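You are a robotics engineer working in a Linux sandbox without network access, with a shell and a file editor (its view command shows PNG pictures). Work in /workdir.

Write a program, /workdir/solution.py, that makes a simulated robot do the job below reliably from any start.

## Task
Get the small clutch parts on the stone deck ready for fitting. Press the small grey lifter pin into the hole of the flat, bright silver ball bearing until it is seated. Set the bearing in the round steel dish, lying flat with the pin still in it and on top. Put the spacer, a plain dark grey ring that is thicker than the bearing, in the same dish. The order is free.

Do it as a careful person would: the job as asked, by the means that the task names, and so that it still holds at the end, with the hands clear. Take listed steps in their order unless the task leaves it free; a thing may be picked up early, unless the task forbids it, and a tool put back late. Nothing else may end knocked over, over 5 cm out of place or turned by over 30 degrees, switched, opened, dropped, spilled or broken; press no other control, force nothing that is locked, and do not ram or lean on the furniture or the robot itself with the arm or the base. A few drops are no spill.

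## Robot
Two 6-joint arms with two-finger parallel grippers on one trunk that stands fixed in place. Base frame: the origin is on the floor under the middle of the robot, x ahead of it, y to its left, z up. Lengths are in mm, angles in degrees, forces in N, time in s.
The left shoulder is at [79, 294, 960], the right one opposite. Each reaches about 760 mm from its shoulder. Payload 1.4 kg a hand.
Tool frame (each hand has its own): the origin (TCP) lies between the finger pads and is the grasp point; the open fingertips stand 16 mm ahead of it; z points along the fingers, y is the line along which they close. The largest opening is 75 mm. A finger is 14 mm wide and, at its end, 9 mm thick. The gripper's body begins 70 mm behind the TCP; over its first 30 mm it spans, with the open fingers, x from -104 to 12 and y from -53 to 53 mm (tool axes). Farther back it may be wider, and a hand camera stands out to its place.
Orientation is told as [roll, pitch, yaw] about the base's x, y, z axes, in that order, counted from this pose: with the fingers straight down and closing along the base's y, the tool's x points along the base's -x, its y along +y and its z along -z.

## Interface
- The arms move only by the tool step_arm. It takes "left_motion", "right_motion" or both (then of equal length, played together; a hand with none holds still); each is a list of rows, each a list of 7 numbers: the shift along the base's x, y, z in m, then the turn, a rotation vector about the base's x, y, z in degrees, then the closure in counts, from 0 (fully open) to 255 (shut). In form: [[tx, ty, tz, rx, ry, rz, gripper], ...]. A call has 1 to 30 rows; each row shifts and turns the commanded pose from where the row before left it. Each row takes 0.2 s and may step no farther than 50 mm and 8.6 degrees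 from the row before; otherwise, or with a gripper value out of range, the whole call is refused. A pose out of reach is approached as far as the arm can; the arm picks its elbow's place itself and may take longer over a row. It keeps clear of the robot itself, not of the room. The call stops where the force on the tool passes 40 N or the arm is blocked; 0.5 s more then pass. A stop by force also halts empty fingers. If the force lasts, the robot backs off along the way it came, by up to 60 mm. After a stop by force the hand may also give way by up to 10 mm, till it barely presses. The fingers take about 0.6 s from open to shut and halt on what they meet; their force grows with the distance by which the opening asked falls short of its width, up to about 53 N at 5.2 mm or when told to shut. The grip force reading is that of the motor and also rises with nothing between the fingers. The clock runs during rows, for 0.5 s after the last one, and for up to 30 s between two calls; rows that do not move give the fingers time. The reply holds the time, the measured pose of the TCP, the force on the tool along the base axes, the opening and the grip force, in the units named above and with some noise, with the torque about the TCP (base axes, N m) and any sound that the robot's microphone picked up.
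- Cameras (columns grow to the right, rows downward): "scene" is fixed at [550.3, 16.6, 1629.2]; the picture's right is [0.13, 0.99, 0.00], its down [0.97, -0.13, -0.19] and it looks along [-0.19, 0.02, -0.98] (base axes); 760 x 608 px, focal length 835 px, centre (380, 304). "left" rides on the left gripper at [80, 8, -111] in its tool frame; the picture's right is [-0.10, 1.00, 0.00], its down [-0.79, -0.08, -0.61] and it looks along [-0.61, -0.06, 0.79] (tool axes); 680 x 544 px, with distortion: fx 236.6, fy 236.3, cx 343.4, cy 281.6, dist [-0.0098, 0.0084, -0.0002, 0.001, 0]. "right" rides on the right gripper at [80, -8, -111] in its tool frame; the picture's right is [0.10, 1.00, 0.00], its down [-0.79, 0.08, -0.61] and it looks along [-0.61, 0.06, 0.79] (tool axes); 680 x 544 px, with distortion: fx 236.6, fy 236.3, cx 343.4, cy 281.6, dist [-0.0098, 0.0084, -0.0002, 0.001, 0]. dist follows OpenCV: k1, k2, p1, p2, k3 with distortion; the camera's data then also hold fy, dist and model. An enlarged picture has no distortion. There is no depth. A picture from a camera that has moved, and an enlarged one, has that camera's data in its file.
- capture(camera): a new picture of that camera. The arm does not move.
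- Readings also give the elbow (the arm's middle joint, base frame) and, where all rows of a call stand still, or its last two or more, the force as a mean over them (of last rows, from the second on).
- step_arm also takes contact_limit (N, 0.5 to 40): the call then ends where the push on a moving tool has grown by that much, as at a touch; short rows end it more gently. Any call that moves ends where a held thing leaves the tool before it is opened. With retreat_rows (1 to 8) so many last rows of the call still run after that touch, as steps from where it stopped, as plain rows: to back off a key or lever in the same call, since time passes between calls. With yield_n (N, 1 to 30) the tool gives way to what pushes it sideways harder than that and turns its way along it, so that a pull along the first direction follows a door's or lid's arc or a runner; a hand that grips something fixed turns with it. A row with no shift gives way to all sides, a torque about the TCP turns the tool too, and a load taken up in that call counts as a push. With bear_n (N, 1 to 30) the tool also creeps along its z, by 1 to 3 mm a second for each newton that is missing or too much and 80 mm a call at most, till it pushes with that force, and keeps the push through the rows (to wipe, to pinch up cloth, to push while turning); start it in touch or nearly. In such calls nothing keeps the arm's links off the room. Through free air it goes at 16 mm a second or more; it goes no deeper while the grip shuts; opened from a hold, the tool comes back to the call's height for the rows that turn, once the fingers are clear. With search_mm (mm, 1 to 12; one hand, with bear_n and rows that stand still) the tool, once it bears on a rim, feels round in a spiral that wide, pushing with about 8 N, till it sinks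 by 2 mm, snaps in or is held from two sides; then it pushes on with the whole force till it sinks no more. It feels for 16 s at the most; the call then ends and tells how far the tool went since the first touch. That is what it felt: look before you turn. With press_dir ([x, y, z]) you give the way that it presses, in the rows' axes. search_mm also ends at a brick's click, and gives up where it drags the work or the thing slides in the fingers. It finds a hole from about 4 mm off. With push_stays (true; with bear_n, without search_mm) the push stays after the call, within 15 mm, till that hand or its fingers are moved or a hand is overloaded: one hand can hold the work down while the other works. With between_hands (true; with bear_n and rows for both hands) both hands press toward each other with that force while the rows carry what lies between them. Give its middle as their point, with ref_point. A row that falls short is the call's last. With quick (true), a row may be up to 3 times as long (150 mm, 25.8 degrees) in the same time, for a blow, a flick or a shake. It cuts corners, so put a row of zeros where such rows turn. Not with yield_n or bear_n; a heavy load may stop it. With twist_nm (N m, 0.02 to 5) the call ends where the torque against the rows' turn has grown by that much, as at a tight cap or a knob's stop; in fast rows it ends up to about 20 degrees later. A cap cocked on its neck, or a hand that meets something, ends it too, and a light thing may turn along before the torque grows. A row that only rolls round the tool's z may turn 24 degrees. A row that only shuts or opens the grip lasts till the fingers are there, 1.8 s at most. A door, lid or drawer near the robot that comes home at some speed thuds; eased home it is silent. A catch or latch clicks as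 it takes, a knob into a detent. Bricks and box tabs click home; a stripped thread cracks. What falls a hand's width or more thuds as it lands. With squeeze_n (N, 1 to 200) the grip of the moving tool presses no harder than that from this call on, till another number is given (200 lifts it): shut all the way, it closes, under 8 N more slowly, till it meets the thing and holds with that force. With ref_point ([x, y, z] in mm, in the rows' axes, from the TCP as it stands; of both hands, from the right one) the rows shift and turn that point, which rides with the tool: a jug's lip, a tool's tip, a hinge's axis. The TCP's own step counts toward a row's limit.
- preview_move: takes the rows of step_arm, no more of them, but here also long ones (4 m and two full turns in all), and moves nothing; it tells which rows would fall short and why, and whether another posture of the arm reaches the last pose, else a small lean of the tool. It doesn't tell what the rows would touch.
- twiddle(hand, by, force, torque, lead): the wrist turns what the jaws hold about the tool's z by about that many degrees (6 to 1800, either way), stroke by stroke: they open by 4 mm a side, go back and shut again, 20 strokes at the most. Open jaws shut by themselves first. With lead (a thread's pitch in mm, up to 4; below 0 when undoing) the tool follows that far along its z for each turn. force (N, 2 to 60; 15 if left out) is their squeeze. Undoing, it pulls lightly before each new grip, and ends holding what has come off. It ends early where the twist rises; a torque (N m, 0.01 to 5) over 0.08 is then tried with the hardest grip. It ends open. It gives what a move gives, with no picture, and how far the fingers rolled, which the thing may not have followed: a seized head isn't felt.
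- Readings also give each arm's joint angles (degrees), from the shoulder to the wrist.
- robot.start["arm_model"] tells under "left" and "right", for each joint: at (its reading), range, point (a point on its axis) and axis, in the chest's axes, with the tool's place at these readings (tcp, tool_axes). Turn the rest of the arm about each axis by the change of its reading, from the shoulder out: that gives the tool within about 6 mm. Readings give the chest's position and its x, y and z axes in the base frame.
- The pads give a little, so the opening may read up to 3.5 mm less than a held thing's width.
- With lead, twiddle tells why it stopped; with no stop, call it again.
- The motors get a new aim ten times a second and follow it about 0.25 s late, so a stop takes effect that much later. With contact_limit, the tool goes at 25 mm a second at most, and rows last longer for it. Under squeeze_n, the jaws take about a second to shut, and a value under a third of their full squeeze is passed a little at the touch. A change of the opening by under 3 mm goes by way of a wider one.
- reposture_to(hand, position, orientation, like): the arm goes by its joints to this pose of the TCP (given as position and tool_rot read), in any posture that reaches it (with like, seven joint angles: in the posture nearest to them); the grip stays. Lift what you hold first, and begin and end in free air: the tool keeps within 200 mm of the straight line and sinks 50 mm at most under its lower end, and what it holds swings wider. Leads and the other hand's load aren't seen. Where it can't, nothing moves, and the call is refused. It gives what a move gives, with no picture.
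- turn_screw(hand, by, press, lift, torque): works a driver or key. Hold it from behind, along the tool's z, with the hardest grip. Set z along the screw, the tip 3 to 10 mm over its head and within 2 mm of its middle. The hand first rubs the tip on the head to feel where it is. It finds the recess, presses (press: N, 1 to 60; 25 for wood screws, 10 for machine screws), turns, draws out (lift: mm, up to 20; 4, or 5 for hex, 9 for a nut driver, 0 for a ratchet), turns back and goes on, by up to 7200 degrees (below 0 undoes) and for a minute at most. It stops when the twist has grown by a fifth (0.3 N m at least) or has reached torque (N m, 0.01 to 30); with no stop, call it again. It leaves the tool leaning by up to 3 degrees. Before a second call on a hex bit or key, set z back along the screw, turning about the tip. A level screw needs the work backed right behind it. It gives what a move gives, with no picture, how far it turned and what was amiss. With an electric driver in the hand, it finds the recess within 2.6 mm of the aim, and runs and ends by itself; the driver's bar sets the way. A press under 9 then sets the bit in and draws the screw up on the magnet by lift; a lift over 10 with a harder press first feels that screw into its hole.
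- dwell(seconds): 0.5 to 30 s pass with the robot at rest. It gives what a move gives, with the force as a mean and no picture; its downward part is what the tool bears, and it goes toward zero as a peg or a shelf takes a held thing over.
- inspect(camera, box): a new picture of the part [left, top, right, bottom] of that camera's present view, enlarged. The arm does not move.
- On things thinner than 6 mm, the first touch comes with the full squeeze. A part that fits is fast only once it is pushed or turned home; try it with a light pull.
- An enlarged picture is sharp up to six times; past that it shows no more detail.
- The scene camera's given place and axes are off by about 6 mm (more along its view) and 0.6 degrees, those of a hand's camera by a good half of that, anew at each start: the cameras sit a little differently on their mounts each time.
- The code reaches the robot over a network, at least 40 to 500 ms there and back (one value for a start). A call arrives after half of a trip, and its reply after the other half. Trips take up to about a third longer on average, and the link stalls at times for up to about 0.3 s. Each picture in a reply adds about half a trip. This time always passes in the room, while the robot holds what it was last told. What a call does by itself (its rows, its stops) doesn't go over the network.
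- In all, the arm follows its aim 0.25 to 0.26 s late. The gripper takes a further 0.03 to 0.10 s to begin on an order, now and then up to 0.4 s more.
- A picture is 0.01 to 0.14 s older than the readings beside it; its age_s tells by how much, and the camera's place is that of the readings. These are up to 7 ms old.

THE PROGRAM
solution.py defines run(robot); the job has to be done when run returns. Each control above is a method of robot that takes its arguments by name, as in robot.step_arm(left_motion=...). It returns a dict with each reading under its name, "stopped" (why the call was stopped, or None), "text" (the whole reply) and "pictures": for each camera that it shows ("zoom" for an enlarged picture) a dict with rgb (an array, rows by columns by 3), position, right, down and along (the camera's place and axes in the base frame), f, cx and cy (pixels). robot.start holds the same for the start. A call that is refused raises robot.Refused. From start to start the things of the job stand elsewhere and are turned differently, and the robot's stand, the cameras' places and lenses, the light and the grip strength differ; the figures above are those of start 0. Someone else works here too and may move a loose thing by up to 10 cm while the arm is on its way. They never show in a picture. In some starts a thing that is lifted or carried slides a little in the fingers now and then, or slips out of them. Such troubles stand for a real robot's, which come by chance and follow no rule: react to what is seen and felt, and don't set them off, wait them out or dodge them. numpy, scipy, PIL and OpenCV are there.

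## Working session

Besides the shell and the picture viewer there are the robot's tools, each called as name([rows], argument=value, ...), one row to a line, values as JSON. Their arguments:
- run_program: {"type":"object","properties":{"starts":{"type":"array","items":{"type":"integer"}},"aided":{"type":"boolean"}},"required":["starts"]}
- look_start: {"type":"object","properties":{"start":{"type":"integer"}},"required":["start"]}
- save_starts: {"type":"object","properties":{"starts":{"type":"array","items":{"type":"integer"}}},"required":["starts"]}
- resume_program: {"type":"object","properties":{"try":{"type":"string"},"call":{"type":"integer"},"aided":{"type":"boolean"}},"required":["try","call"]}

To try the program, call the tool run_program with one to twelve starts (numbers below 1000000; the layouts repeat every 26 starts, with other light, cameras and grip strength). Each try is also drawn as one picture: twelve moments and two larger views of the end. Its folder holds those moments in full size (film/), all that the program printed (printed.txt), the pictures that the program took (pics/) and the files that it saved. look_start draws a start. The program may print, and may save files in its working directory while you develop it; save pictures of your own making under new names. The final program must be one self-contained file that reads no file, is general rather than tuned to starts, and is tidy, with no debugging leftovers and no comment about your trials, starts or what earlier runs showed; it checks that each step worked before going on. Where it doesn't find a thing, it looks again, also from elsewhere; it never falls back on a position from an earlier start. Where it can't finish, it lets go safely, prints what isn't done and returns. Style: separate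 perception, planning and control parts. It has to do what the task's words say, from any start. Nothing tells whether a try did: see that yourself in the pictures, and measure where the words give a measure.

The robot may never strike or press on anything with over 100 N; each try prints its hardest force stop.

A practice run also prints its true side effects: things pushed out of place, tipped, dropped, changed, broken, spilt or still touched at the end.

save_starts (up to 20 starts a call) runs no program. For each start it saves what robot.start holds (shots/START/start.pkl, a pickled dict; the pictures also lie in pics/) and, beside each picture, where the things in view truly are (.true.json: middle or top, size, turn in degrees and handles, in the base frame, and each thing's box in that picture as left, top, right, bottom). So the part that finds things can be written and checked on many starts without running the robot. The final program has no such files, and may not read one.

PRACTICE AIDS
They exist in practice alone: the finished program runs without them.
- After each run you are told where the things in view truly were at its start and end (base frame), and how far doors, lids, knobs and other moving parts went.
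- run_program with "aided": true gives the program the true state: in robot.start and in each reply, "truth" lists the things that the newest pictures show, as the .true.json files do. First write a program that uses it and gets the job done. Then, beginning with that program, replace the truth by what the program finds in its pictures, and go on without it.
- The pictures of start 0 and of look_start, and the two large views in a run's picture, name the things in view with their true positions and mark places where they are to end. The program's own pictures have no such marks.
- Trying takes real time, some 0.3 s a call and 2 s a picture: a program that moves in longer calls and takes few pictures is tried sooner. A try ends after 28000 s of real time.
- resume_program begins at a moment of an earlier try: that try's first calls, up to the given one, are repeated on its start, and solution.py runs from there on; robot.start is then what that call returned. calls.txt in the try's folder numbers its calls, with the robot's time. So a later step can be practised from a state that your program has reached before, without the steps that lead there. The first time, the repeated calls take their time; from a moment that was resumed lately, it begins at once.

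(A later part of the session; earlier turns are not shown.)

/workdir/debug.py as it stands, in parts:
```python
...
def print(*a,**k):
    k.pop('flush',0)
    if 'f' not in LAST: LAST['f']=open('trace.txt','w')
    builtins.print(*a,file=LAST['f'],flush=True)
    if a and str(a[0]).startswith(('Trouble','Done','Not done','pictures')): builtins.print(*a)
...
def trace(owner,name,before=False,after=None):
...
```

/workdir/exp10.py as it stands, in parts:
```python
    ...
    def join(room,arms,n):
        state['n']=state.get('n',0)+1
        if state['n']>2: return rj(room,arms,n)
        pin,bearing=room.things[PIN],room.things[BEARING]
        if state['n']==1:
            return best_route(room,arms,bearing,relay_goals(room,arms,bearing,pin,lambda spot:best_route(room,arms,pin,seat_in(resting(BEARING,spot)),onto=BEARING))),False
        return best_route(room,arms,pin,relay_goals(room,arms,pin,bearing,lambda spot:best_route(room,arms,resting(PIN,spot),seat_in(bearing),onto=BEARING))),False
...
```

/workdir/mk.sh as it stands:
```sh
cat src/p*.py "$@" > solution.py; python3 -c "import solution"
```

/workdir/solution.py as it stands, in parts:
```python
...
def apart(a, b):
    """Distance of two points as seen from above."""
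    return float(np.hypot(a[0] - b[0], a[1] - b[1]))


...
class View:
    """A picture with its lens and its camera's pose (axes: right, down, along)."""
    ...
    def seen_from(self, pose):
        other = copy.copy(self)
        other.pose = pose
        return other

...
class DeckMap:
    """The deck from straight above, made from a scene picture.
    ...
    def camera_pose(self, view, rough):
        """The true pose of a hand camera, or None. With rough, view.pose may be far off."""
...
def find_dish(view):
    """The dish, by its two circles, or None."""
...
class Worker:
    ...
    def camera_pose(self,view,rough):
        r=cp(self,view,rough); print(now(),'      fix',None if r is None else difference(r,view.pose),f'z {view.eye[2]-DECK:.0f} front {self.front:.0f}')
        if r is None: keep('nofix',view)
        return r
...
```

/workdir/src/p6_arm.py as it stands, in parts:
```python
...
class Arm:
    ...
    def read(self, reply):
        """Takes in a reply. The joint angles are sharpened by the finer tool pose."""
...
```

View /workdir/runs/042_start167/film.png

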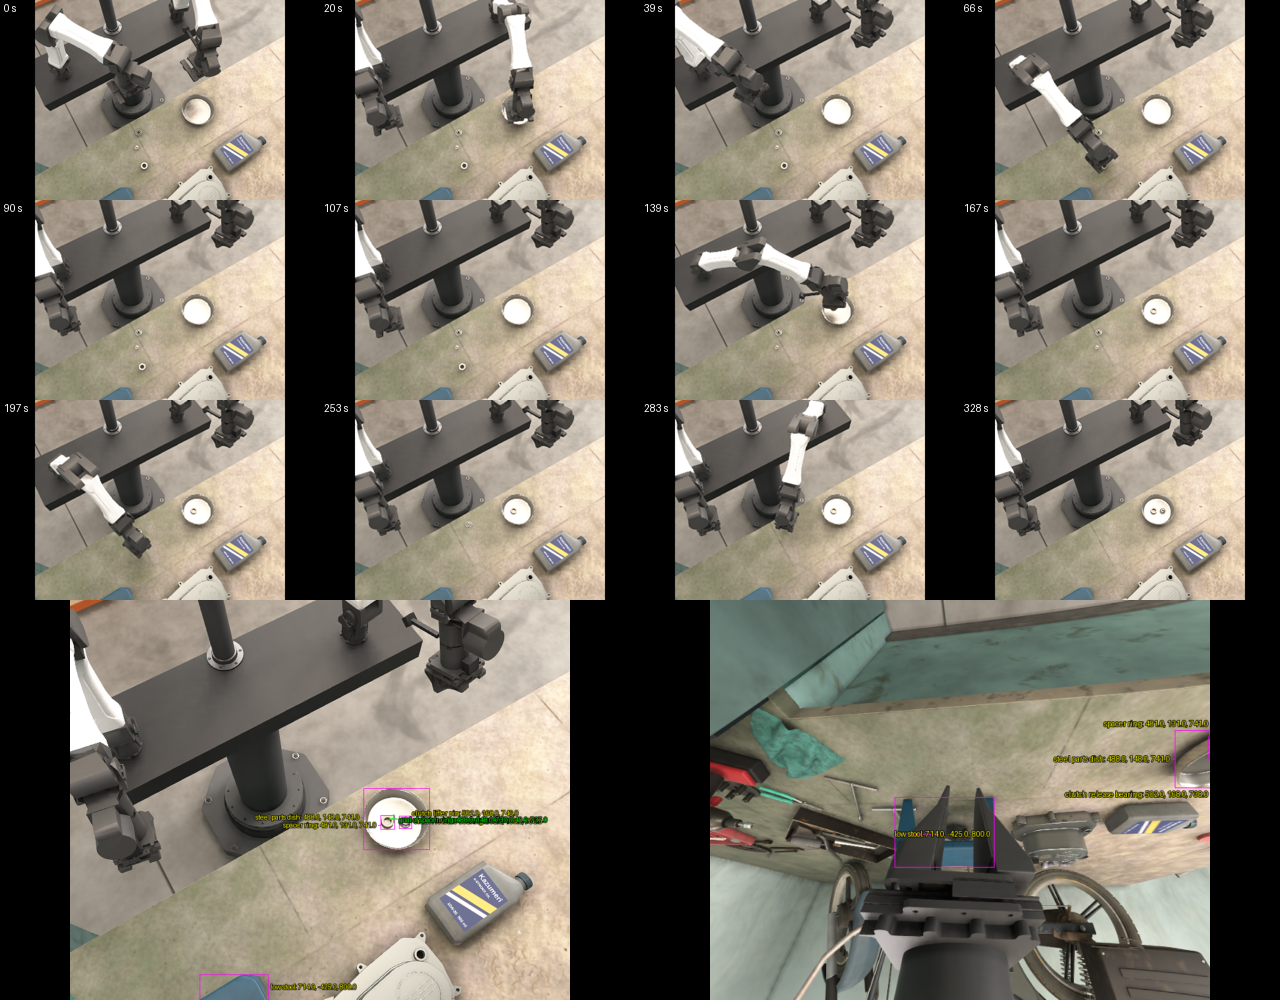

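```bash
cd /workdir && for s in 167 170; do echo == $s; grep -n -B12 -A16 "left the tool" runs/042_start$s/trace.txt | cut -c1-170 | head -45; done; grep -c "snap" runs/042_*/trace.txt
```

```text
== 167
20-  41.3 take R(c16 right <spacer [ 585.1 -191.8  720. ] t0 s0.60> [c0 [ 585.1 -191.8  720. ] h12 l34 r0] [c4 [484.  127.2 734. ] h45 lNone r0])
21-  60.1       open_to right 47 gap 47.2 at [ 336.  -349.7  949. ] corner z 212.1
22-  67.8       fix [-2.2  0.6  0.1  0.1  0.1  0.1] z 123 front 401
23-  67.8    see right <spacer [ 585.1 -191.8  720. ] t0 s0.60> 10 -> <spacer [ 584.7 -191.9  720.5] t0 s0.98> #11
24-  72.5          miss [0.1 0.5 1.3] sag [ 2  0  1 -4  2  1] elbow 83 F [-3.6, -1.1, 1.4]
25-  72.5       fix [-0.1 -0.6  0.1  0.  -0.   0.1] z 86 front 401
26-  72.5    see right <spacer [ 584.7 -191.9  720.5] t0 s0.98> 5 -> <spacer [ 584.7 -191.9  720.3] t0 s0.98> #12
27-  76.2          miss [-0.7  0.9  0. ] sag [ 1  1  0 -4  1  1] elbow 83 F [-3.0, 0.1, 1.9]
28-  76.2    see right <spacer [ 584.7 -191.9  720.3] t0 s0.98> 5 -> <spacer [ 585.1 -190.7  720.3] t0 s0.94> #13
29-  79.1       shut right gap 28.2 moved [ 0.2 -0.3 -0. ] corner z 4.3
30-  79.1       held spacer d [-0.2 -0.   0.2  0.  -0.  -0. ] lean 33.7 s0.92
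31-  79.1 deliver right
32:  82.8     !! right stopped in row 12 (right hand): the held thing left the tool; the commanded pose is now the measured one
33:Trouble: the right arm was stopped: stopped in row 12 (right hand): the held thing left the tool; the commanded pose is now the measured one.
34-  84.5       open_to right 16 gap 16.2 at [ 579.  -192.4  801.5] corner z 64.8
35-  84.5 survey 
36-  90.0    find_dish  -> <dish [496. 148. 720.] t0 s0.69> 
37-  90.0    recognise [775.   21.8 720. ] False -> <spacer [774.4  26.2 720. ] t0 s0.35> #15
38-  90.0    recognise [ 441.7 -141.4  720. ] False -> <bearing [ 441.  -138.4  720. ] t0 s0.93> #16
39-  90.0    recognise [ 587.  -203.1  720. ] False -> <spacer [ 584.6 -201.9  720. ] t0 s0.56> #17
40-  90.0    recognise [361.1  36.7 720. ] False -> <pin [359.5  33.2 720. ] t0 s0.32> #18
41-  90.0    recognise [ 498.4 -181.2  720. ] False -> <pin [ 496.7 -180.6  720. ] t0 s0.71> #19
42-  90.0    recognise [731.3 -99.6 720. ] False -> <pin [730.8 -98.1 720. ] t0 s0.31> #20
43-  90.0    recognise [775.  321.3 720. ] False -> <bearing with t [769.6 327.5 720. ] t0 s0.18> #21
44-  90.0    recognise [710.4 242.7 720. ] False -> <spacer [715.7 243.6 720. ] t0 s-0.03> #22
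45-  90.0    recognise [ 361.1 -212.1  720. ] False -> <pin [ 354.8 -204.   720. ] t0 s0.36> #23
46-  90.0    recognise [740.2  55.6 720. ] False -> <pin [743.8  50.7 720. ] t0 s0.24> #24
47-  90.0    recognise [804.9 114.3 720. ] False -> <bearing [791.2 109.5 720. ] t0 s0.14> #25
48-  90.0 take R(c15 right <spacer [ 584.6 -201.9  720. ] t0 s0.56> [c0 [ 584.6 -201.9  720. ] h11 l34 r0] [c3 [484.  127.2 734. ] h45 lNone r0])
49- 107.4       open_to right 47 gap 47.1 at [ 335.3 -350.1  945.9] corner z 209.0
== 170
23-  95.0          miss [-0.1 -0.6 -2.6] sag [ 1  5 -4  2  3 -1] elbow 58 F [1.0, 0.8, -0.7]
24-  97.2          miss [-0.3 -0.6 -2.4] sag [ 1  3 -4  3  2 -1] elbow 58 F [1.7, 0.0, -1.7]
25-  99.4          miss [-1.4 -0.4 -2.5] sag [ 1  2 -4  3  2 -1] elbow 58 F [1.4, 0.0, -2.7]
26-  99.4    see right <spacer [ 607.7 -118.4  720.2] t0 s0.96> 5 -> <spacer [ 607.8 -117.9  720.8] t0 s0.96> #7
27- 102.4          miss [-0.7 -0.9 -1.7] sag [ 1  0 -3  2  1 -1] elbow 58 F [-2.1, -0.8, -1.3]
28- 104.6          miss [-1.  -0.6 -1.9] sag [ 1 -1 -3  1  1 -1] elbow 58 F [3.5, 0.9, -1.6]
29- 106.8          miss [-0.3 -0.4 -1. ] sag [ 1 -1 -4  2  1 -2] elbow 58 F [-0.2, -0.6, -1.7]
30- 106.8    see right <spacer [ 607.8 -117.9  720.8] t0 s0.96> 5 -> <spacer [ 607.8 -118.2  720.8] t0 s0.98> #8
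31- 110.4       shut right gap 25.0 moved [0.1 0.4 0.4] corner z 4.2
32- 110.4       held spacer d [-0.  -0.1 -0.   0.3 -0.8 -0.1] lean 24.8 s0.91
33- 110.4 deliver right
34- 110.4 put_down right [c65 [490. -10. 720.] h34 lNone r0]
35: 118.7     !! right stopped in row 13 (right hand): the held thing left the tool; the commanded pose is now the measured one
36:Trouble: the right arm was stopped: stopped in row 13 (right hand): the held thing left the tool; the commanded pose is now the measured one.
37- 120.7       open_to right 16 gap 16.1 at [510.8 -30.5 765.9] corner z 28.9
38- 120.7 survey 
39- 129.9    find_dish  -> <dish [494. 273. 720.] t0 s0.72> 
40- 129.9    recognise [566.5  83.2 720. ] False -> <bearing [567.4  83.  720. ] t0 s0.78> #10
41- 129.9    recognise [789.1 -44.  720. ] False -> <bearing with t [783.1 -43.1 720. ] t0 s0.20> #11
42- 129.9    recognise [ 549.6 -125.5  720. ] False -> <pin [ 547.8 -124.7  720. ] t0 s0.84> #12
43- 129.9    recognise [797.1  97.1 720. ] False -> <pin [794.6 103.1 720. ] t0 s0.19> #13
44- 129.9    recognise [ 806.  -139.5  720. ] False -> <spacer [ 807.  -139.4  720. ] t0 s0.19> #14
45- 129.9    recognise [833.9 376.4 720. ] False -> <bearing with t [831.3 378.3 720. ] t0 s0.21> #15
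46- 129.9    recognise [544.6 -74.8 720. ] False -> <spacer [545.7 -77.1 720.1] t0 s0.83> #16
47- 129.9 take R(c16 left <spacer [545.7 -77.1 720.1] t0 s0.83> [c4 [545.7 -77.1 720.1] h-38 l34 r0] [c0 [518. 273. 734.] h-3 lNone r0])
48- 146.3       open_to left 47 gap 47.1 at [336.  349.9 947.8] corner z 210.9
49- 156.9       fix [-1.5 -0.8 -1.5  0.2  0.1 -0.3] z 125 front 432
50- 156.9    see left <spacer [545.7 -77.1 720.1] t0 s0.83> 10 -> <spacer [545.3 -76.9 720.3] t0 s0.97> #17
51- 162.4          miss [ 0.4 -0.9  1.1] sag [-1  4 -8  3 -2  0] elbow 52 F [-0.7, 0.2, 1.7]
52- 162.4       fix [-0.  -0.1  0.2  0.  -0.  -0.1] z 87 front 432
runs/042_start165/trace.txt:1
runs/042_start166/trace.txt:1
runs/042_start167/trace.txt:1
runs/042_start168/trace.txt:1
runs/042_start169/trace.txt:1
runs/042_start170/trace.txt:1
runs/042_start171/trace.txt:1
runs/042_start172/trace.txt:1
runs/042_start173/trace.txt:1
runs/042_start174/trace.txt:1
runs/042_start175/trace.txt:1
runs/042_start176/trace.txt:1
```

run_program(starts=[177,178,179,180,181,182,183,184,185,186,187,188])

```text
start 177: the program ran to its end; ended at 287 s after 156 calls; force stops 0; side effects: none; picture: runs/043_start177/film.png
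truly, at the start (base frame, mm): clutch release bearing middle [448.0, -99.0, 724.0], turned -63.0 degrees; steel parts dish middle [478.0, 182.0, 741.0], turned 124.0 degrees; spacer ring middle [533.0, -127.0, 727.0], turned 109.0 degrees; rag middle [441.0, -689.0, 727.0]; driver chuck middle [495.0, -779.0, 870.0], turned to 0.0 degrees (shut 0.0, open 360.0); driver trigger middle [468.0, -824.0, 831.0], slid to -0.0 (shut 0.0, open 7.0); 9 mm T-wrench middle [637.0, -664.0, 727.0], turned 155.0 degrees; clutch lifter pin middle [490.0, -130.0, 731.0], turned -90.0 degrees; cordless driver middle [460.0, -837.0, 808.0], turned 59.0 degrees; low stool middle [714.0, -375.0, 800.0], turned -90.0 degrees
truly, at the end (base frame, mm): clutch release bearing middle [495.0, 204.0, 738.0], turned -24.0 degrees; steel parts dish middle [478.0, 182.0, 741.0], turned 124.0 degrees; spacer ring middle [470.0, 166.0, 741.0], turned 140.0 degrees; clutch lifter pin middle [495.0, 204.0, 746.0], turned -48.0 degrees; low stool middle [714.0, -375.0, 800.0], turned -90.0 degrees; rag middle [441.0, -689.0, 727.0]
truly, parts that move: driver chuck turns from 0 (shut) to 360 (open) degrees: 0 at the start, 0 to 0 on the way, 0 at the end; driver trigger slides from 0 (shut) to 7 (open) mm: -0 at the start, -0 to -0 on the way, -0 at the end
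Trouble: the spacer is not where it was.
Done: the bearing with its pin, and the spacer, are in the dish.
pictures 71 real 555

start 178: the program ran to its end; ended at 283 s after 134 calls; force stops 0; side effects: none; picture: runs/043_start178/film.png
truly, at the start (base frame, mm): clutch release bearing middle [487.0, -196.0, 724.0], turned -1.0 degrees; steel parts dish middle [495.0, 68.0, 741.0], turned 167.0 degrees; spacer ring middle [594.0, -67.0, 727.0], turned -56.0 degrees; rag middle [490.0, -739.0, 727.0]
truly, at the end (base frame, mm): clutch release bearing middle [519.0, 81.0, 738.0], turned 31.0 degrees; steel parts dish middle [495.0, 68.0, 741.0], turned 167.0 degrees; spacer ring middle [484.0, 47.0, 741.0], turned -41.0 degrees; clutch lifter pin middle [519.0, 81.0, 746.0], turned -55.0 degrees
Done: the bearing with its pin, and the spacer, are in the dish.
pictures 56 real 537

start 179: the program ran to its end; ended at 384 s after 183 calls; force stops 0; side effects: none; picture: runs/043_start179/film.png
truly, at the start (base frame, mm): clutch release bearing middle [536.0, -56.0, 724.0], turned -73.0 degrees; steel parts dish middle [620.0, 110.0, 741.0], turned 116.0 degrees; spacer ring middle [606.0, -23.0, 727.0], turned 117.0 degrees; clutch lifter pin middle [590.0, -180.0, 731.0], turned -90.0 degrees
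truly, at the end (base frame, mm): clutch release bearing middle [595.0, 110.0, 738.0], turned -55.0 degrees; steel parts dish middle [620.0, 110.0, 741.0], turned 116.0 degrees; spacer ring middle [643.0, 122.0, 741.0], turned 141.0 degrees; clutch lifter pin middle [595.0, 110.0, 746.0], turned -58.0 degrees
Trouble: the spacer is not where it was.
Trouble: the right arm was stopped: stopped in row 10 (right hand): the held thing left the tool; the commanded pose is now the measured one.
Done: the bearing with its pin, and the spacer, are in the dish.
pictures 74 real 741

start 180: the program ran to its end; ended at 274 s after 154 calls; force stops 0; side effects: none; picture: runs/043_start180/film.png
truly, at the start (base frame, mm): clutch release bearing middle [464.0, 48.0, 724.0], turned -126.0 degrees; steel parts dish middle [502.0, 257.0, 741.0], turned -82.0 degrees; spacer ring middle [622.0, 87.0, 727.0], turned -74.0 degrees; clutch lifter pin middle [540.0, -130.0, 731.0], turned -90.0 degrees
truly, at the end (base frame, mm): clutch release bearing middle [481.0, 257.0, 738.0], turned -100.0 degrees; steel parts dish middle [502.0, 257.0, 741.0], turned -82.0 degrees; spacer ring middle [524.0, 257.0, 741.0], turned -110.0 degrees; clutch lifter pin middle [481.0, 257.0, 746.0], turned -60.0 degrees; rag middle [490.0, -689.0, 727.0]; low stool middle [764.0, -375.0, 800.0], turned -90.0 degrees
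Done: the bearing with its pin, and the spacer, are in the dish.
pictures 73 real 534

start 181: the program ran to its end; ended at 276 s after 134 calls; force stops 0; side effects: none; picture: runs/043_start181/film.png
truly, at the start (base frame, mm): clutch release bearing middle [449.0, -13.0, 724.0], turned 145.0 degrees; steel parts dish middle [544.0, 155.0, 741.0], turned -36.0 degrees; spacer ring middle [513.0, -84.0, 727.0], turned 101.0 degrees; clutch lifter pin middle [490.0, -180.0, 731.0], turned -90.0 degrees
truly, at the end (base frame, mm): clutch release bearing middle [525.0, 168.0, 738.0], turned 168.0 degrees; steel parts dish middle [544.0, 155.0, 741.0], turned -36.0 degrees; spacer ring middle [570.0, 157.0, 741.0], turned 104.0 degrees; clutch lifter pin middle [525.0, 168.0, 746.0], turned -35.0 degrees; low stool middle [714.0, -425.0, 800.0], turned -90.0 degrees
Done: the bearing with its pin, and the spacer, are in the dish.
pictures 58 real 507

start 182: the program ran to its end; ended at 259 s after 137 calls; force stops 0; side effects: none; picture: runs/043_start182/film.png
truly, at the start (base frame, mm): clutch release bearing middle [460.0, -123.0, 724.0], turned -48.0 degrees; steel parts dish middle [523.0, 166.0, 741.0], turned -120.0 degrees; spacer ring middle [566.0, 5.0, 727.0], turned -31.0 degrees; clutch lifter pin middle [540.0, -130.0, 731.0], turned -90.0 degrees
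truly, at the end (base frame, mm): clutch release bearing middle [504.0, 177.0, 738.0], turned -12.0 degrees; steel parts dish middle [523.0, 166.0, 741.0], turned -120.0 degrees; spacer ring middle [547.0, 164.0, 741.0], turned -14.0 degrees; clutch lifter pin middle [504.0, 177.0, 746.0], turned -54.0 degrees; rag middle [490.0, -689.0, 727.0]
Done: the bearing with its pin, and the spacer, are in the dish.
pictures 57 real 502

start 183: the program ran to its end; ended at 344 s after 172 calls; force stops 0; side effects: none; picture: runs/043_start183/film.png
truly, at the start (base frame, mm): clutch release bearing middle [543.0, 22.0, 724.0], turned 73.0 degrees; steel parts dish middle [574.0, 180.0, 741.0], turned 59.0 degrees; spacer ring middle [641.0, -33.0, 727.0], turned 41.0 degrees; clutch lifter pin middle [540.0, -180.0, 731.0], turned -90.0 degrees
truly, at the end (base frame, mm): clutch release bearing middle [551.0, 192.0, 738.0], turned 94.0 degrees; steel parts dish middle [574.0, 180.0, 741.0], turned 59.0 degrees; spacer ring middle [598.0, 180.0, 741.0], turned 74.0 degrees; clutch lifter pin middle [551.0, 192.0, 746.0], turned -49.0 degrees; low stool middle [764.0, -425.0, 800.0], turned -90.0 degrees
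Done: the bearing with its pin, and the spacer, are in the dish.
pictures 78 real 649

start 184: the program ran to its end; ended at 267 s after 151 calls; force stops 0; side effects: none; picture: runs/043_start184/film.png
truly, at the start (base frame, mm): clutch release bearing middle [555.0, -182.0, 724.0], turned -68.0 degrees; steel parts dish middle [576.0, 130.0, 741.0], turned -91.0 degrees; spacer ring middle [658.0, -107.0, 727.0], turned -56.0 degrees; rag middle [540.0, -689.0, 727.0]; cordless driver middle [560.0, -837.0, 808.0], turned 59.0 degrees; clutch lifter pin middle [590.0, -130.0, 731.0], turned -90.0 degrees
truly, at the end (base frame, mm): clutch release bearing middle [600.0, 143.0, 738.0], turned -28.0 degrees; steel parts dish middle [576.0, 130.0, 741.0], turned -91.0 degrees; spacer ring middle [560.0, 121.0, 741.0], turned -20.0 degrees; clutch lifter pin middle [600.0, 143.0, 746.0], turned -55.0 degrees
Done: the bearing with its pin, and the spacer, are in the dish.
pictures 66 real 518

start 185: the program ran to its end; ended at 259 s after 146 calls; force stops 0; side effects: none; picture: runs/043_start185/film.png
truly, at the start (base frame, mm): clutch release bearing middle [568.0, -66.0, 724.0], turned 96.0 degrees; steel parts dish middle [577.0, 228.0, 741.0], turned -59.0 degrees; spacer ring middle [539.0, -2.0, 727.0], turned 40.0 degrees; rag middle [540.0, -689.0, 727.0]; driver chuck middle [594.0, -780.0, 870.0], turned to 0.0 degrees (shut 0.0, open 360.0)
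truly, at the end (base frame, mm): clutch release bearing middle [553.0, 227.0, 738.0], turned 128.0 degrees; steel parts dish middle [577.0, 228.0, 741.0], turned -59.0 degrees; spacer ring middle [599.0, 229.0, 741.0], turned 50.0 degrees; clutch lifter pin middle [553.0, 227.0, 746.0], turned -40.0 degrees
truly, parts that move: driver chuck turns from 0 (shut) to 360 (open) degrees: 0 at the start, 0 to 0 on the way, 0 at the end
Done: the bearing with its pin, and the spacer, are in the dish.
pictures 60 real 499

start 186: the program ran to its end; ended at 517 s after 199 calls; force stops 0; side effects: none; picture: runs/043_start186/film.png
truly, at the start (base frame, mm): clutch release bearing middle [531.0, -145.0, 724.0], turned -136.0 degrees; steel parts dish middle [569.0, 28.0, 741.0], turned 173.0 degrees; spacer ring middle [715.0, -13.0, 727.0], turned 24.0 degrees; clutch lifter pin middle [590.0, -130.0, 731.0], turned -90.0 degrees
truly, at the end (base frame, mm): clutch release bearing middle [649.0, 46.0, 738.0], turned -94.0 degrees; steel parts dish middle [647.0, 81.0, 741.0], turned 168.0 degrees; spacer ring middle [623.0, 80.0, 741.0], turned 53.0 degrees
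Done: the bearing with its pin, and the spacer, are in the dish.
pictures 81 real 922

start 187: the program ran to its end; ended at 426 s after 199 calls; force stops 0; side effects: none; picture: runs/043_start187/film.png
truly, at the start (base frame, mm): clutch release bearing middle [496.0, -39.0, 724.0], turned -37.0 degrees; steel parts dish middle [532.0, 243.0, 741.0], turned -93.0 degrees; spacer ring middle [654.0, -78.0, 727.0], turned -159.0 degrees; clutch lifter pin middle [590.0, -130.0, 731.0], turned -90.0 degrees
truly, at the end (base frame, mm): clutch release bearing middle [511.0, 256.0, 738.0], turned -6.0 degrees; steel parts dish middle [532.0, 243.0, 741.0], turned -93.0 degrees; spacer ring middle [556.0, 244.0, 741.0], turned -126.0 degrees; clutch lifter pin middle [511.0, 256.0, 746.0], turned -59.0 degrees; rag middle [541.0, -689.0, 727.0]
Done: the bearing with its pin, and the spacer, are in the dish.
pictures 81 real 717

start 188: the program ran to its end; ended at 367 s after 187 calls; force stops 0; side effects: none; picture: runs/043_start188/film.png
truly, at the start (base frame, mm): clutch release bearing middle [479.0, -93.0, 724.0], turned -53.0 degrees; steel parts dish middle [582.0, 243.0, 741.0], turned -54.0 degrees; spacer ring middle [656.0, 14.0, 727.0], turned 148.0 degrees; rag middle [490.0, -689.0, 727.0]; clutch lifter pin middle [540.0, -130.0, 731.0], turned -90.0 degrees; driver chuck middle [544.0, -780.0, 870.0], turned to 0.0 degrees (shut 0.0, open 360.0)
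truly, at the end (base frame, mm): clutch release bearing middle [558.0, 256.0, 738.0], turned -14.0 degrees; steel parts dish middle [582.0, 243.0, 741.0], turned -54.0 degrees; spacer ring middle [605.0, 240.0, 741.0], turned 135.0 degrees; clutch lifter pin middle [558.0, 256.0, 746.0], turned -42.0 degrees; rag middle [490.0, -689.0, 727.0]; low stool middle [764.0, -375.0, 800.0], turned -90.0 degrees
truly, parts that move: driver chuck turns from 0 (shut) to 360 (open) degrees: 0 at the start, 0 to 0 on the way, 0 at the end
Trouble: the spacer is not where it was.
Done: the bearing with its pin, and the spacer, are in the dish.
pictures 100 real 662
```

```bash
cd /workdir && grep -v "miss \[\|recognise.*s\(-\)\?0\.[0-3]\|  fix \|open_to" runs/043_start186/trace.txt | cut -c1-175; ls runs/043_start186 runs/043_start186/film
```

```text
   0.0 survey 
  16.2    calibrate_mount left 0.9 -> True 
  34.2    calibrate_mount right 0.9 -> True 
  42.6    find_dish  -> <dish [576.  28. 720.] t0 s0.65> 
  42.6    recognise [ 533.3 -144.6  720. ] False -> <bearing [ 534.6 -144.9  720. ] t0 s0.93> #0
  42.6    recognise [713.  -13.5 720. ] False -> <spacer [719.9 -13.5 720.1] t0 s0.91> #1
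  42.6    recognise [ 594.8 -131.7  720. ] False -> <pin [ 594.  -130.2  720. ] t0 s0.80> #2
  42.6 rake R(c64 right <spacer [719.9 -13.5 720.1] t0 s0.91> [c47 [719.9 -13.5 720. ] h23 l55 r90] [c16 [689.9 -65.5 720. ] h240 lNone r0])
  72.1    see right <spacer [719.9 -13.5 720.1] t0 s0.91> 10 -> <spacer [719.5 -13.3 720.3] t0 s0.97> #3
  91.3    see right <spacer [719.5 -13.3 720.3] t0 s0.97> 8 -> None #4
  93.5 survey 
 102.9    find_dish  -> <dish [576.  28. 720.] t0 s0.65> 
 102.9    recognise [ 533.3 -144.6  720. ] False -> <bearing [ 534.6 -144.9  720. ] t0 s0.94> #5
 102.9    recognise [673.3 -63.2 720. ] False -> <spacer [679.5 -62.4 720.1] t0 s0.90> #6
 102.9    recognise [ 594.8 -131.7  720. ] False -> <pin [ 594.  -130.2  720. ] t0 s0.81> #7
 102.9 take R(c128 right <spacer [679.5 -62.4 720.1] t0 s0.90> [c84 [679.5 -62.4 720.1] h21 l42 r0] [c0 [600.  28. 734.] h31 lNone r0])
 130.2    see right <spacer [679.5 -62.4 720.1] t0 s0.90> 10 -> <spacer [679.5 -62.5 720.2] t0 s0.94> #8
 134.7    see right <spacer [679.5 -62.5 720.2] t0 s0.94> 5 -> <spacer [679.5 -62.5 720. ] t0 s0.94> #9
 146.2    see right <spacer [679.5 -62.5 720. ] t0 s0.94> 5 -> <spacer [679.9 -62.1 720.7] t0 s0.88> #10
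 148.7    see right <spacer [679.9 -62.1 720.7] t0 s0.88> 5 -> <spacer [679.7 -62.5 720.5] t0 s0.89> #11
 151.6       shut right gap 24.8 moved [-0.4 -0.2  0.7] corner z 5.6
 151.6       held spacer d [-0.1  0.   1.5  0.  -0.2 -0. ] lean 41.8 s0.81
 151.6 deliver right
 162.9    find_dish  -> <dish [653.  82. 720.] t0 s0.32> 
 162.9 put_down right [c96 [530.  60. 720.] h37 lNone r0]
 197.7    lower [c96 [530.  60. 720.] h37 lNone r0]
 197.7       held spacer d [-0.2 -0.   0.4  0.  -0.1 -0. ] lean 41.7 s0.66
 215.8 survey 
 223.0    find_dish  -> <dish [651.  80. 720.] t0 s0.57> 
 223.0    recognise [ 533.3 -144.6  720. ] False -> <bearing [ 534.6 -144.9  720. ] t0 s0.94> #15
 223.0    recognise [529.3  58.  720. ] False -> <spacer [529.2  60.9 720.1] t0 s0.79> #16
 223.0    recognise [ 594.8 -131.7  720. ] False -> <pin [ 594.1 -130.2  720. ] t0 s0.81> #17
 223.0 take R(c29 left <spacer [529.2  60.9 720.1] t0 s0.79> [c0 [529.2  60.9 720.1] h-27 l34 r0] [c17 [627.  80. 734.] h-6 lNone r0])
 248.7    see left <spacer [529.2  60.9 720.1] t0 s0.79> 10 -> <spacer [528.9  60.9 720.4] t0 s0.96> #18
 255.3    see left <spacer [528.9  60.9 720.4] t0 s0.96> 5 -> <spacer [529.2  61.  720.2] t0 s0.91> #19
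 260.9    see left <spacer [529.2  61.  720.2] t0 s0.91> 5 -> <spacer [528.4  60.2 720.2] t0 s0.84> #20
 263.9       shut left gap 25.0 moved [ 0.1 -0.4  0.6] corner z 4.3
 263.9       held spacer d [ 0.4  0.   0.7 -0.1 -0.   0.1] lean 34.2 s0.83
 263.9 deliver left
 273.2    find_dish  -> <dish [653.  81. 720.] t0 s0.53> 
 273.2    lower [c13 [627.  80. 734.] h-6 lNone r0]
 273.2       held spacer d [ 0.1 -0.  -0.1  0.1  0.  -0. ] lean 34.2 s0.72
 287.7 survey 
 294.1    find_dish  -> <dish [651.  80. 720.] t0 s0.57> 
 294.1    recognise [621.1  74.2 734. ] False -> <spacer [627.4  80.3 734.1] t0 s0.89> #23
 294.1    recognise [624.   93.7 734. ] False -> <spacer [627.4  80.3 734.1] t0 s0.89> #24
 294.1    recognise [ 533.3 -145.6  720. ] False -> <bearing [ 534.6 -144.9  720. ] t0 s0.92> #25
 294.1    recognise [ 594.8 -131.7  720. ] False -> <pin [ 594.1 -130.2  720. ] t0 s0.81> #26
 294.1 take R(c0 right <pin [ 594.1 -130.2  720. ] t0 s0.81> [c0 [ 594.1 -130.2  720. ] h18 l22 r0] [c0 [ 534.6 -144.9  721. ] h18 lNone r0])
 311.7    see right <pin [ 594.1 -130.2  720. ] t0 s0.81> 10 -> <pin [ 593.9 -130.3  720.2] t0 s0.89> #27
 319.1    see right <pin [ 593.9 -130.3  720.2] t0 s0.89> 5 -> <pin [ 593.6 -130.3  720.4] t0 s0.90> #28
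 322.9    see right <pin [ 593.6 -130.3  720.4] t0 s0.90> 5 -> <pin [ 592.7 -130.3  720.1] t0 s0.91> #29
 325.9       shut right gap 6.1 moved [ 1.8  1.  -0.6] corner z 11.6
 325.9       held pin d [ 0.1 -0.1 -0.1  0.2  1.3 -0.1] lean 23.2 s0.82
 325.9 fit_pin right
 333.1       held pin d [-0.2 -0.1 -0.1  0.2 -0.9 -0.1] lean 22.2 s0.84
 333.1    see right <bearing [ 534.6 -144.9  720. ] t0 s0.92> 8 -> <bearing [ 534.7 -145.   720.1] t0 s0.99> #32
 342.2    see right <bearing [ 534.7 -145.   720.1] t0 s0.99> 6 -> <bearing [ 534.5 -144.6  719.5] t0 s0.95> #33
 354.1    work_in right 18.1 -> True off [-6.3  0.1  3.6]
 356.9     !! right heard: snap
 360.9       held bearing with the pin d [ 0.3  0.1 -0.1 -0.2  0.3  0.1] lean 22.5 s0.80
 360.9    lifts_bearing right -> True 
 360.9 deliver right
 360.9 put_down right [c144 [500. -30. 720.] h32 lNone r0]
 396.7    lower [c144 [500. -30. 720.] h32 lNone r0]
 396.7       held bearing with the pin d [ 0.1  0.1 -0.2 -0.3  0.4  0.1] lean 22.9 s0.79
 411.3 survey 
 417.5    find_dish  -> <dish [651.  80. 720.] t0 s0.57> 
 417.5    recognise [621.1  74.2 734. ] False -> <spacer [627.4  80.3 734.1] t0 s0.89> #36
 417.5    recognise [624.   93.7 734. ] False -> <spacer [627.4  80.3 734.1] t0 s0.88> #37
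 417.5    recognise [502.5 -31.4 720. ] False -> <bearing with t [501.4 -28.7 720. ] t0 s0.78> #38
 417.5 take R(c79 left <bearing with t [501.4 -28.7 720. ] t0 s0.78> [c0 [501.4 -28.7 720. ] h-37 l42 r0] [c35 [651.  46. 734.] h-8 lNone r0])
 462.6    see left <bearing with t [501.4 -28.7 720. ] t0 s0.78> 10 -> <bearing with t [501.4 -28.7 720.4] t0 s0.97> #39
 469.3    see left <bearing with t [501.4 -28.7 720.4] t0 s0.97> 5 -> <bearing with t [501.8 -28.9 720.4] t0 s0.80> #40
 474.9    see left <bearing with t [501.8 -28.9 720.4] t0 s0.80> 5 -> <bearing with t [501.4 -29.4 720.7] t0 s0.84> #41
 477.9       shut left gap 6.6 moved [-0.1 -0.1 -0.1] corner z 13.4
 477.9       held bearing with the pin d [ 0.1 -0.1  0.3  0.2  1.2 -0.1] lean 43.7 s0.87
 477.9 deliver left
 487.8    find_dish  -> <dish [654.  80. 720.] t0 s0.48> 
 487.8    lower [c22 [651.  46. 734.] h-8 lNone r0]
 487.8       held bearing with the pin d [ 0.4 -0.  -1.   0.3  0.2 -0.2] lean 43.8 s0.87
 506.7 survey 
 513.6    find_dish  -> <dish [651.  80. 720.] t0 s0.56> 
 513.6    recognise [651.4  43.9 734. ] False -> <bearing with t [654.1  45.9 734. ] t0 s0.86> #44
 513.6    recognise [620.1  78.1 734. ] False -> <spacer [627.4  80.3 734.1] t0 s0.85> #45
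Done: the bearing with its pin, and the spacer, are in the dish.
pictures 81 real 922
runs/043_start186:
calls.txt
film
film.png
log.pkl
pics
printed.txt
solution.py
trace.txt

runs/043_start186/film:
00_0s.png
01_16s.png
02_34s.png
03_70s.png
04_101s.png
05_135s.png
06_195s.png
07_240s.png
08_294s.png
09_393s.png
10_454s.png
11_517s.png
```

View /workdir/runs/043_start186/film.png

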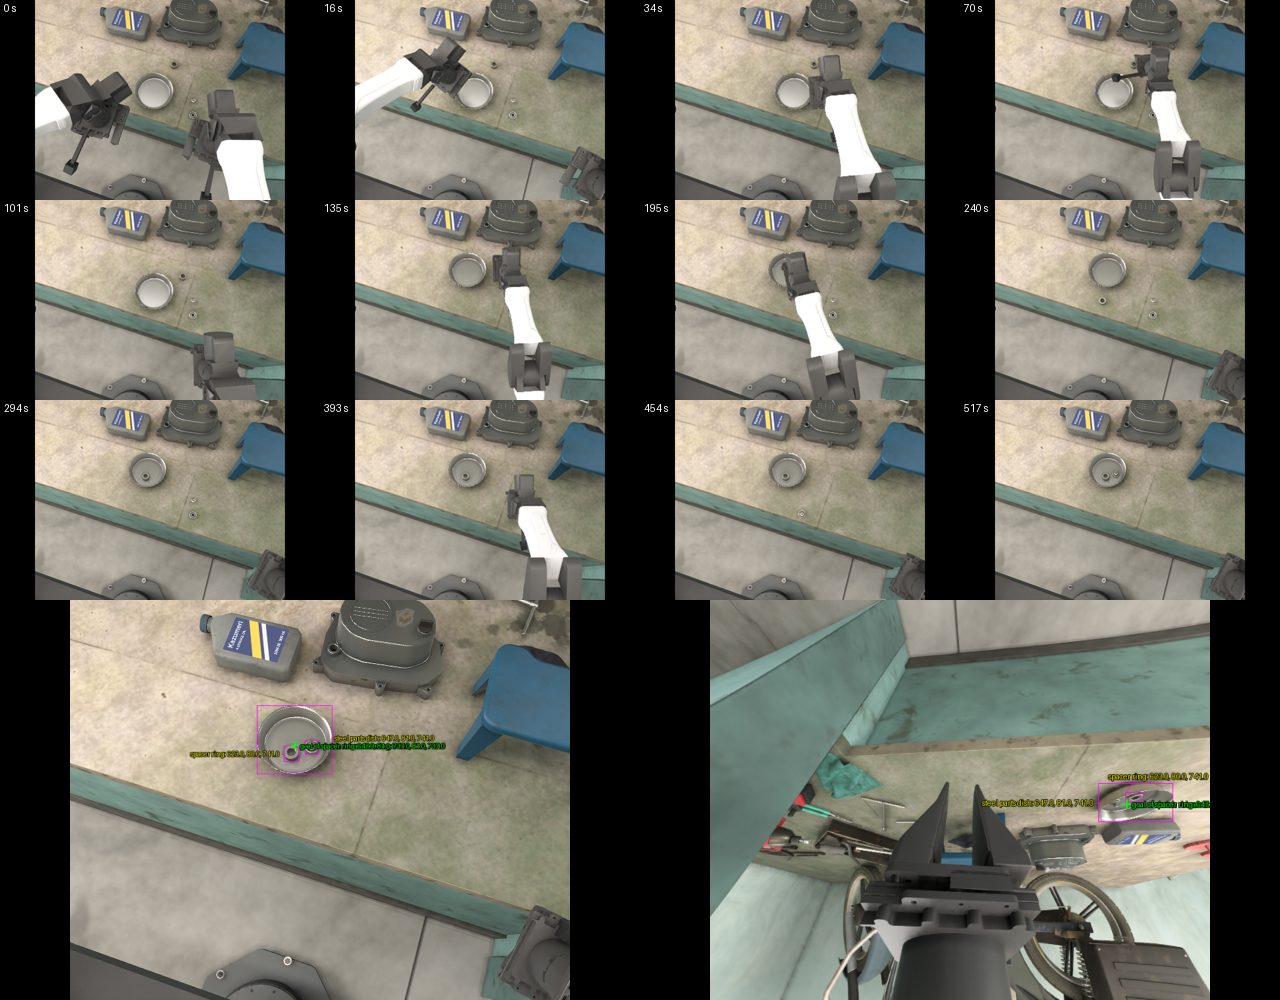

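```bash
cd /workdir && export OMP_NUM_THREADS=1 && sh mk.sh && ls runs/043_start186/pics | tail -4 && python3 - <<'E'
import glob,cv2,numpy as np
f=sorted(glob.glob('/workdir/runs/043_start186/pics/*.png'))[-3:]
print(f)
cv2.imwrite('/workdir/pics/a.png',np.hstack([cv2.resize(cv2.imread(x),(600,480)) for x in f]))
E
```

```text
231_zoom.json
231_zoom.png
232_zoom.json
232_zoom.png
['/workdir/runs/043_start186/pics/230_zoom.png', '/workdir/runs/043_start186/pics/231_zoom.png', '/workdir/runs/043_start186/pics/232_zoom.png']
```

View /workdir/pics/a.png

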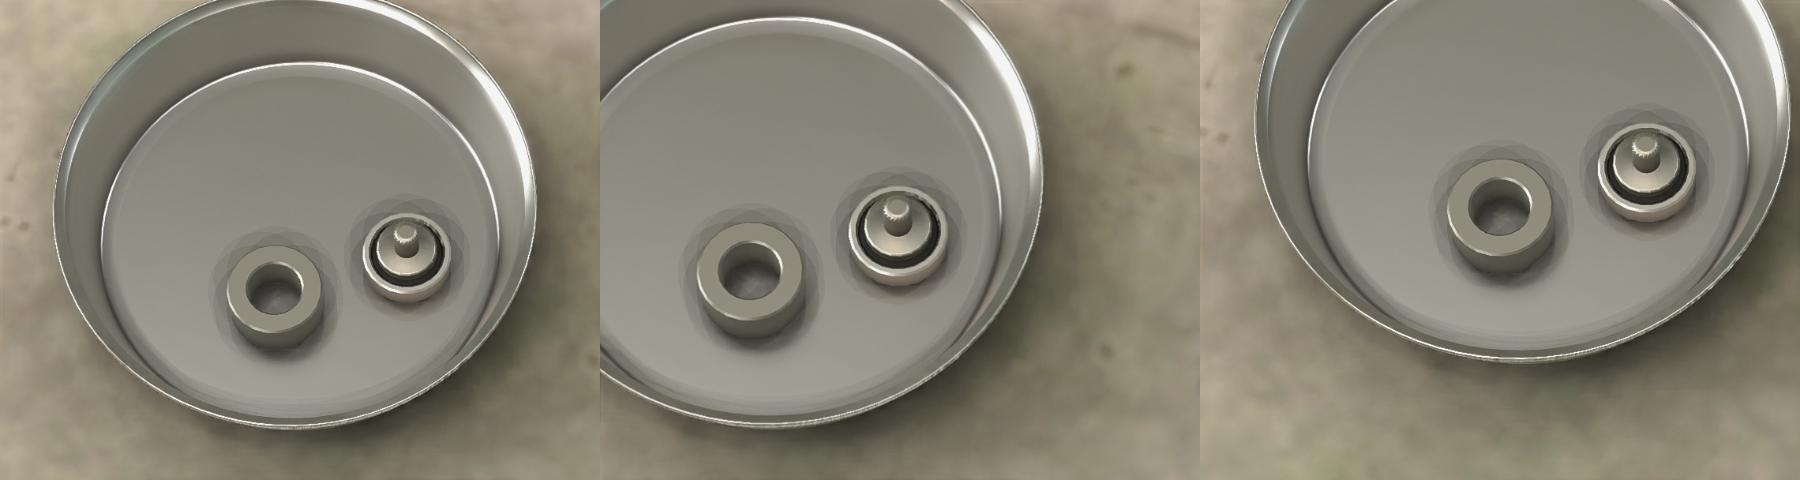

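```bash
cd /workdir && export OMP_NUM_THREADS=1 && python3 - <<'E'
import re,glob,numpy as np
n=0
for f in sorted(glob.glob('runs/0[2-4]*_*/trace.txt')):
    T=open(f).read(); n+=1
    D=[(float(t),tuple(map(float,m.split()[:2]))) for t,m in re.findall(r'([\d.]+) +find_dish  -> <dish \[(.*?)\] t0 s0.[3-9]',T)]
    for a,b in zip(D,D[1:]):
        d=np.linalg.norm(np.subtract(a[1],b[1]))
        if d>12: print(f[5:-10],a,b,round(d),re.findall(r'take R\(c\d+ \w+ <(.*?\])',T)[:1])
print(n)
import collections
C=collections.Counter()
for f in sorted(glob.glob('runs/0[2-4]*_*/trace.txt')):
    for l in set(re.findall(r'Trouble: (.*)',open(f).read())): C[re.sub(r'row \d+','row',l)[:90]]+=1
for k,v in C.most_common(20): print(v,k)
E
```

```text
021_start61 (178.0, (520.0, 115.0)) (214.3, (514.0, 185.0)) 70 []
028_start8 (44.0, (545.0, 88.0)) (96.2, (616.0, 144.0)) 90 ['bearing [580.7 -23.9 720. ]']
037_start150 (41.5, (625.0, 116.0)) (125.7, (664.0, 191.0)) 85 ['spacer [637.2   0.5 719.9]']
043_start186 (102.9, (576.0, 28.0)) (162.9, (653.0, 82.0)) 94 ['spacer [679.5 -62.4 720.1]']
178
28 the spacer is not where it was.
24 test drop.
13 the left arm was stopped: stopped in row (left hand): the held thing left the tool; the co
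8 the right arm was stopped: stopped in row (right hand): the held thing left the tool; the 
5 the spacer is out of reach.
4 the spacer does not come down on its place.
3 the spacer is not to be found.
2 a pose is out of the left arm's reach.
2 a pose is out of the right arm's reach.
2 the bearing is not where it was.
2 the fingers did not close on the bearing with the pin as they should.
2 the fingers did not close on the spacer as they should.
2 the spacer has slipped out of the fingers.
1 the left arm was stopped: stopped in row (left hand): the force on the tool passed its lim
1 the bearing with the pin does not come down on its place.
1 the bearing with the pin is not where it was.
1 the bearing with the pin is not to be found.
1 the pin cannot be brought over the bearing in this grip.
1 the fingers did not close on the pin as they should.
1 the pin is not to be found.
```

```bash
cd /workdir && export OMP_NUM_THREADS=1 OPENBLAS_NUM_THREADS=1 && ls runs/042_start165/pics | head -8 && cat runs/042_start165/pics/*_left.json | head -c 900; cat > t_dish.py <<'E'
from solution import *
import glob,json,sys
from PIL import Image
def load(f):
    j=json.load(open(f[:-4]+'.json')); j['rgb']=np.array(Image.open(f).convert('RGB')); return View(j)
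for d in sorted(glob.glob('runs/%s_start*'%sys.argv[1])):
    out=[]; m=None
    for f in sorted(glob.glob(d+'/pics/*.png')):
        if f.endswith('scene.png'):
            v=load(f); m=DeckMap(v,np.inf); ds=find_dish(v)
        elif m and ds and f.endswith(('left.png','right.png')):
            v=load(f); p=m.camera_pose(v,True)
            if p is None: continue
            t=find_dish(v.seen_from(p))
            out.append('-' if t is None else '%.0f/%.2f'%(apart(t.foot,ds.foot),t.share))
    print(d[5:],' '.join(out),flush=True)
E
(python3 t_dish.py 042 > d1.txt &); python3 t_dish.py 043 > d2.txt; sleep 20; cat d1.txt d2.txt
```

```text
000_left.json
000_left.png
000_right.json
000_right.png
000_scene.json
000_scene.png
003_scene.json
003_scene.png
{"position": [270.9, 187.4, 1064.0], "right": [0.0958, 0.9953, 0.0051], "down": [0.7852, -0.0788, 0.6143], "along": [0.6118, -0.0548, -0.7891], "f": 236.6, "cx": 343.4, "cy": 281.6, "fy": 236.3, "dist": [-0.0098, 0.0084, -0.0002, 0.001, 0], "model": "radial", "age_s": 0.031}{"position": [415.2, 145.5, 929.8], "right": [0.4936, 0.8689, 0.0371], "down": [0.4207, -0.2758, 0.8643], "along": [0.7613, -0.411, -0.5016], "f": 236.6, "cx": 343.4, "cy": 281.6, "fy": 236.3, "dist": [-0.0098, 0.0084, -0.0002, 0.001, 0], "model": "radial", "age_s": 0.04}{"position": [384.4, 21.7, 881.1], "right": [0.7232, 0.6903, 0.0216], "down": [0.3384, -0.3814, 0.8603], "along": [0.6021, -0.6148, -0.5094], "f": 236.6, "cx": 343.4, "cy": 281.6, "fy": 236.3, "dist": [-0.0098, 0.0084, -0.0002, 0.001, 0], "model": "radial", "age_s": 0.038}{"position": [387.4, 19.8, 841.5], "right": [0.7212, 0.6926, 0.0131], "down": [0042_start165 3/0.56 3/0.33 - - - - - - - - - - 2/0.54 2/0.52
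042_start166 0/0.50 3/0.26 - - 0/0.57 - - - - - 1/0.41 2/0.30 1/0.46 2/0.44
042_start167 1/0.50 2/0.29 - - - - 2/0.49 - - - - - - - 2/0.54 1/0.54
042_start168 1/0.29 - - - - - - - - - - 1/0.48 1/0.47
042_start169 0/0.43 - - - 1/0.57 - - - - - 1/0.27 - 1/0.50 1/0.48
042_start170 - - - - - - 2/0.58 - - - - - - - 2/0.46 1/0.40
042_start171 - - - - 2/0.55 2/0.51 - - - - - - - 1/0.44 1/0.44
042_start172 1/0.48 1/0.39 - - 1/0.26 - 1/0.53 1/0.46 - - - - - - - 0/0.53 1/0.54
042_start173 1/0.64 - - - 1/0.55 - - - - - 1/0.28 - 1/0.51 1/0.53
042_start174 1/0.36 - - - 1/0.52 - - - - - - - 1/0.48 1/0.47
042_start175 1/0.58 - - - 1/0.53 2/0.25 - - - - - - - 1/0.58
042_start176 1/0.51 - - - - - 2/0.44 1/0.25 1/0.50 1/0.38 - - - - - - - 1/0.59 1/0.46
043_start177 2/0.31 - - - - 1/0.46 2/0.31 - - - - - - - 3/0.50 4/0.50
043_start178 1/0.61 1/0.59 - - 1/0.52 0/0.40 - - - - - 1/0.34 1/0.52 1/0.54
043_start179 1/0.41 - 2/0.33 - - 2/0.28 - - - - - - 2/0.32 - 1/0.51 2/0.46
043_start180 2/0.30 - - - - - - - - - - 0/0.48 0/0.49
043_start181 1/0.61 - - - 0/0.53 - - - - - 1/0.30 - 0/0.51 0/0.48
043_start182 0/0.39 1/0.25 - - 2/0.50 - - - - - - - 1/0.45 1/0.40
043_start183 0/0.59 - - - - - 1/0.26 - 1/0.57 2/0.51 - - - - - 1/0.38 2/0.26 2/0.44 1/0.43
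043_start184 1/0.46 2/0.25 - - 1/0.42 - - - - - 1/0.33 2/0.27 1/0.45 3/0.46
043_start185 0/0.48 - - - 2/0.52 1/0.51 - - - - - - - 0/0.49 1/0.42
043_start186 1/0.55 1/0.47 - 95/0.26 - - 3/0.27 - 2/0.53 2/0.33 - - - - - - - 3/0.47 1/0.31
043_start187 1/0.36 - - - - - 1/0.62 1/0.56 - - - - - - - 1/0.47 0/0.47
043_start188 1/0.44 - - - - - - - - - - - 2/0.42 2/0.42
```

```bash
cd /workdir && export OMP_NUM_THREADS=1 OPENBLAS_NUM_THREADS=1 && cat > t_dish2.py <<'E'
from solution import *
import glob,json,sys
from PIL import Image
for d in sorted(glob.glob('runs/%s_start*'%sys.argv[1])):
    j=json.load(open(d+'/pics/000_scene.json')); out=[]
    def load(f):
        k=dict(j); k['rgb']=np.array(Image.open(f).convert('RGB')); return View(k)
    s=sorted(glob.glob(d+'/pics/*scene.png')); ds=find_dish(load(s[-1]))
    for f in sorted(glob.glob(d+'/film/*.png')):
        v=load(f); t=find_dish(v)
        out.append('-' if t is None else '%.0f/%.2f'%(apart(t.foot,ds.foot),t.share))
    print(d[5:],v.size,' '.join(out),flush=True)
E
(python3 t_dish2.py 042 > d1.txt &); python3 t_dish2.py 043 > d2.txt; sleep 10; cat d1.txt d2.txt
```

```text
042_start165 [640 400] - - - - - - - - - - - -
042_start166 [640 400] - 362/0.26 362/0.27 - - 362/0.27 362/0.27 362/0.27 362/0.27 - 362/0.27 362/0.27
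042_start167 [640 400] - - - - - - - - - - - -
042_start168 [640 400] - - - - - - - - - - - -
042_start169 [640 400] - - - - - - - - - - - -
042_start170 [640 400] 364/0.26 366/0.27 - - 365/0.25 - - 365/0.25 - - - 364/0.26
042_start171 [640 400] - - - - - - - - - - - -
042_start172 [640 400] - - - - - - - - - - - -
042_start173 [640 400] - - - - - - - - - - - -
042_start174 [640 400] - - - - - - - - - - - -
042_start175 [640 400] - - - - - - - - - - - -
042_start176 [640 400] - - - - - - - - - - - -
043_start177 [640 400] - - 181/0.27 - - - - - - - - 181/0.27
043_start178 [640 400] 166/0.25 - - - - - - - - - - 166/0.26
043_start179 [640 400] - - - - - - - - - - - -
043_start180 [640 400] 245/0.28 245/0.29 245/0.29 245/0.29 245/0.29 245/0.29 245/0.28 245/0.29 245/0.29 245/0.28 245/0.29 245/0.29
043_start181 [640 400] - - - - - - - - - - - -
043_start182 [640 400] - - 333/0.29 - - - 333/0.30 333/0.30 333/0.30 333/0.30 - 333/0.30
043_start183 [640 400] - 183/0.26 - - - - - - - - - -
043_start184 [640 400] - - - - - - - - - - - -
043_start185 [640 400] - 213/0.27 - - - - - - - - - -
043_start186 [640 400] - - - - - - - - - - - -
043_start187 [640 400] - - - - - - - - - - - -
043_start188 [640 400] - - - - - - - - - - - -
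```

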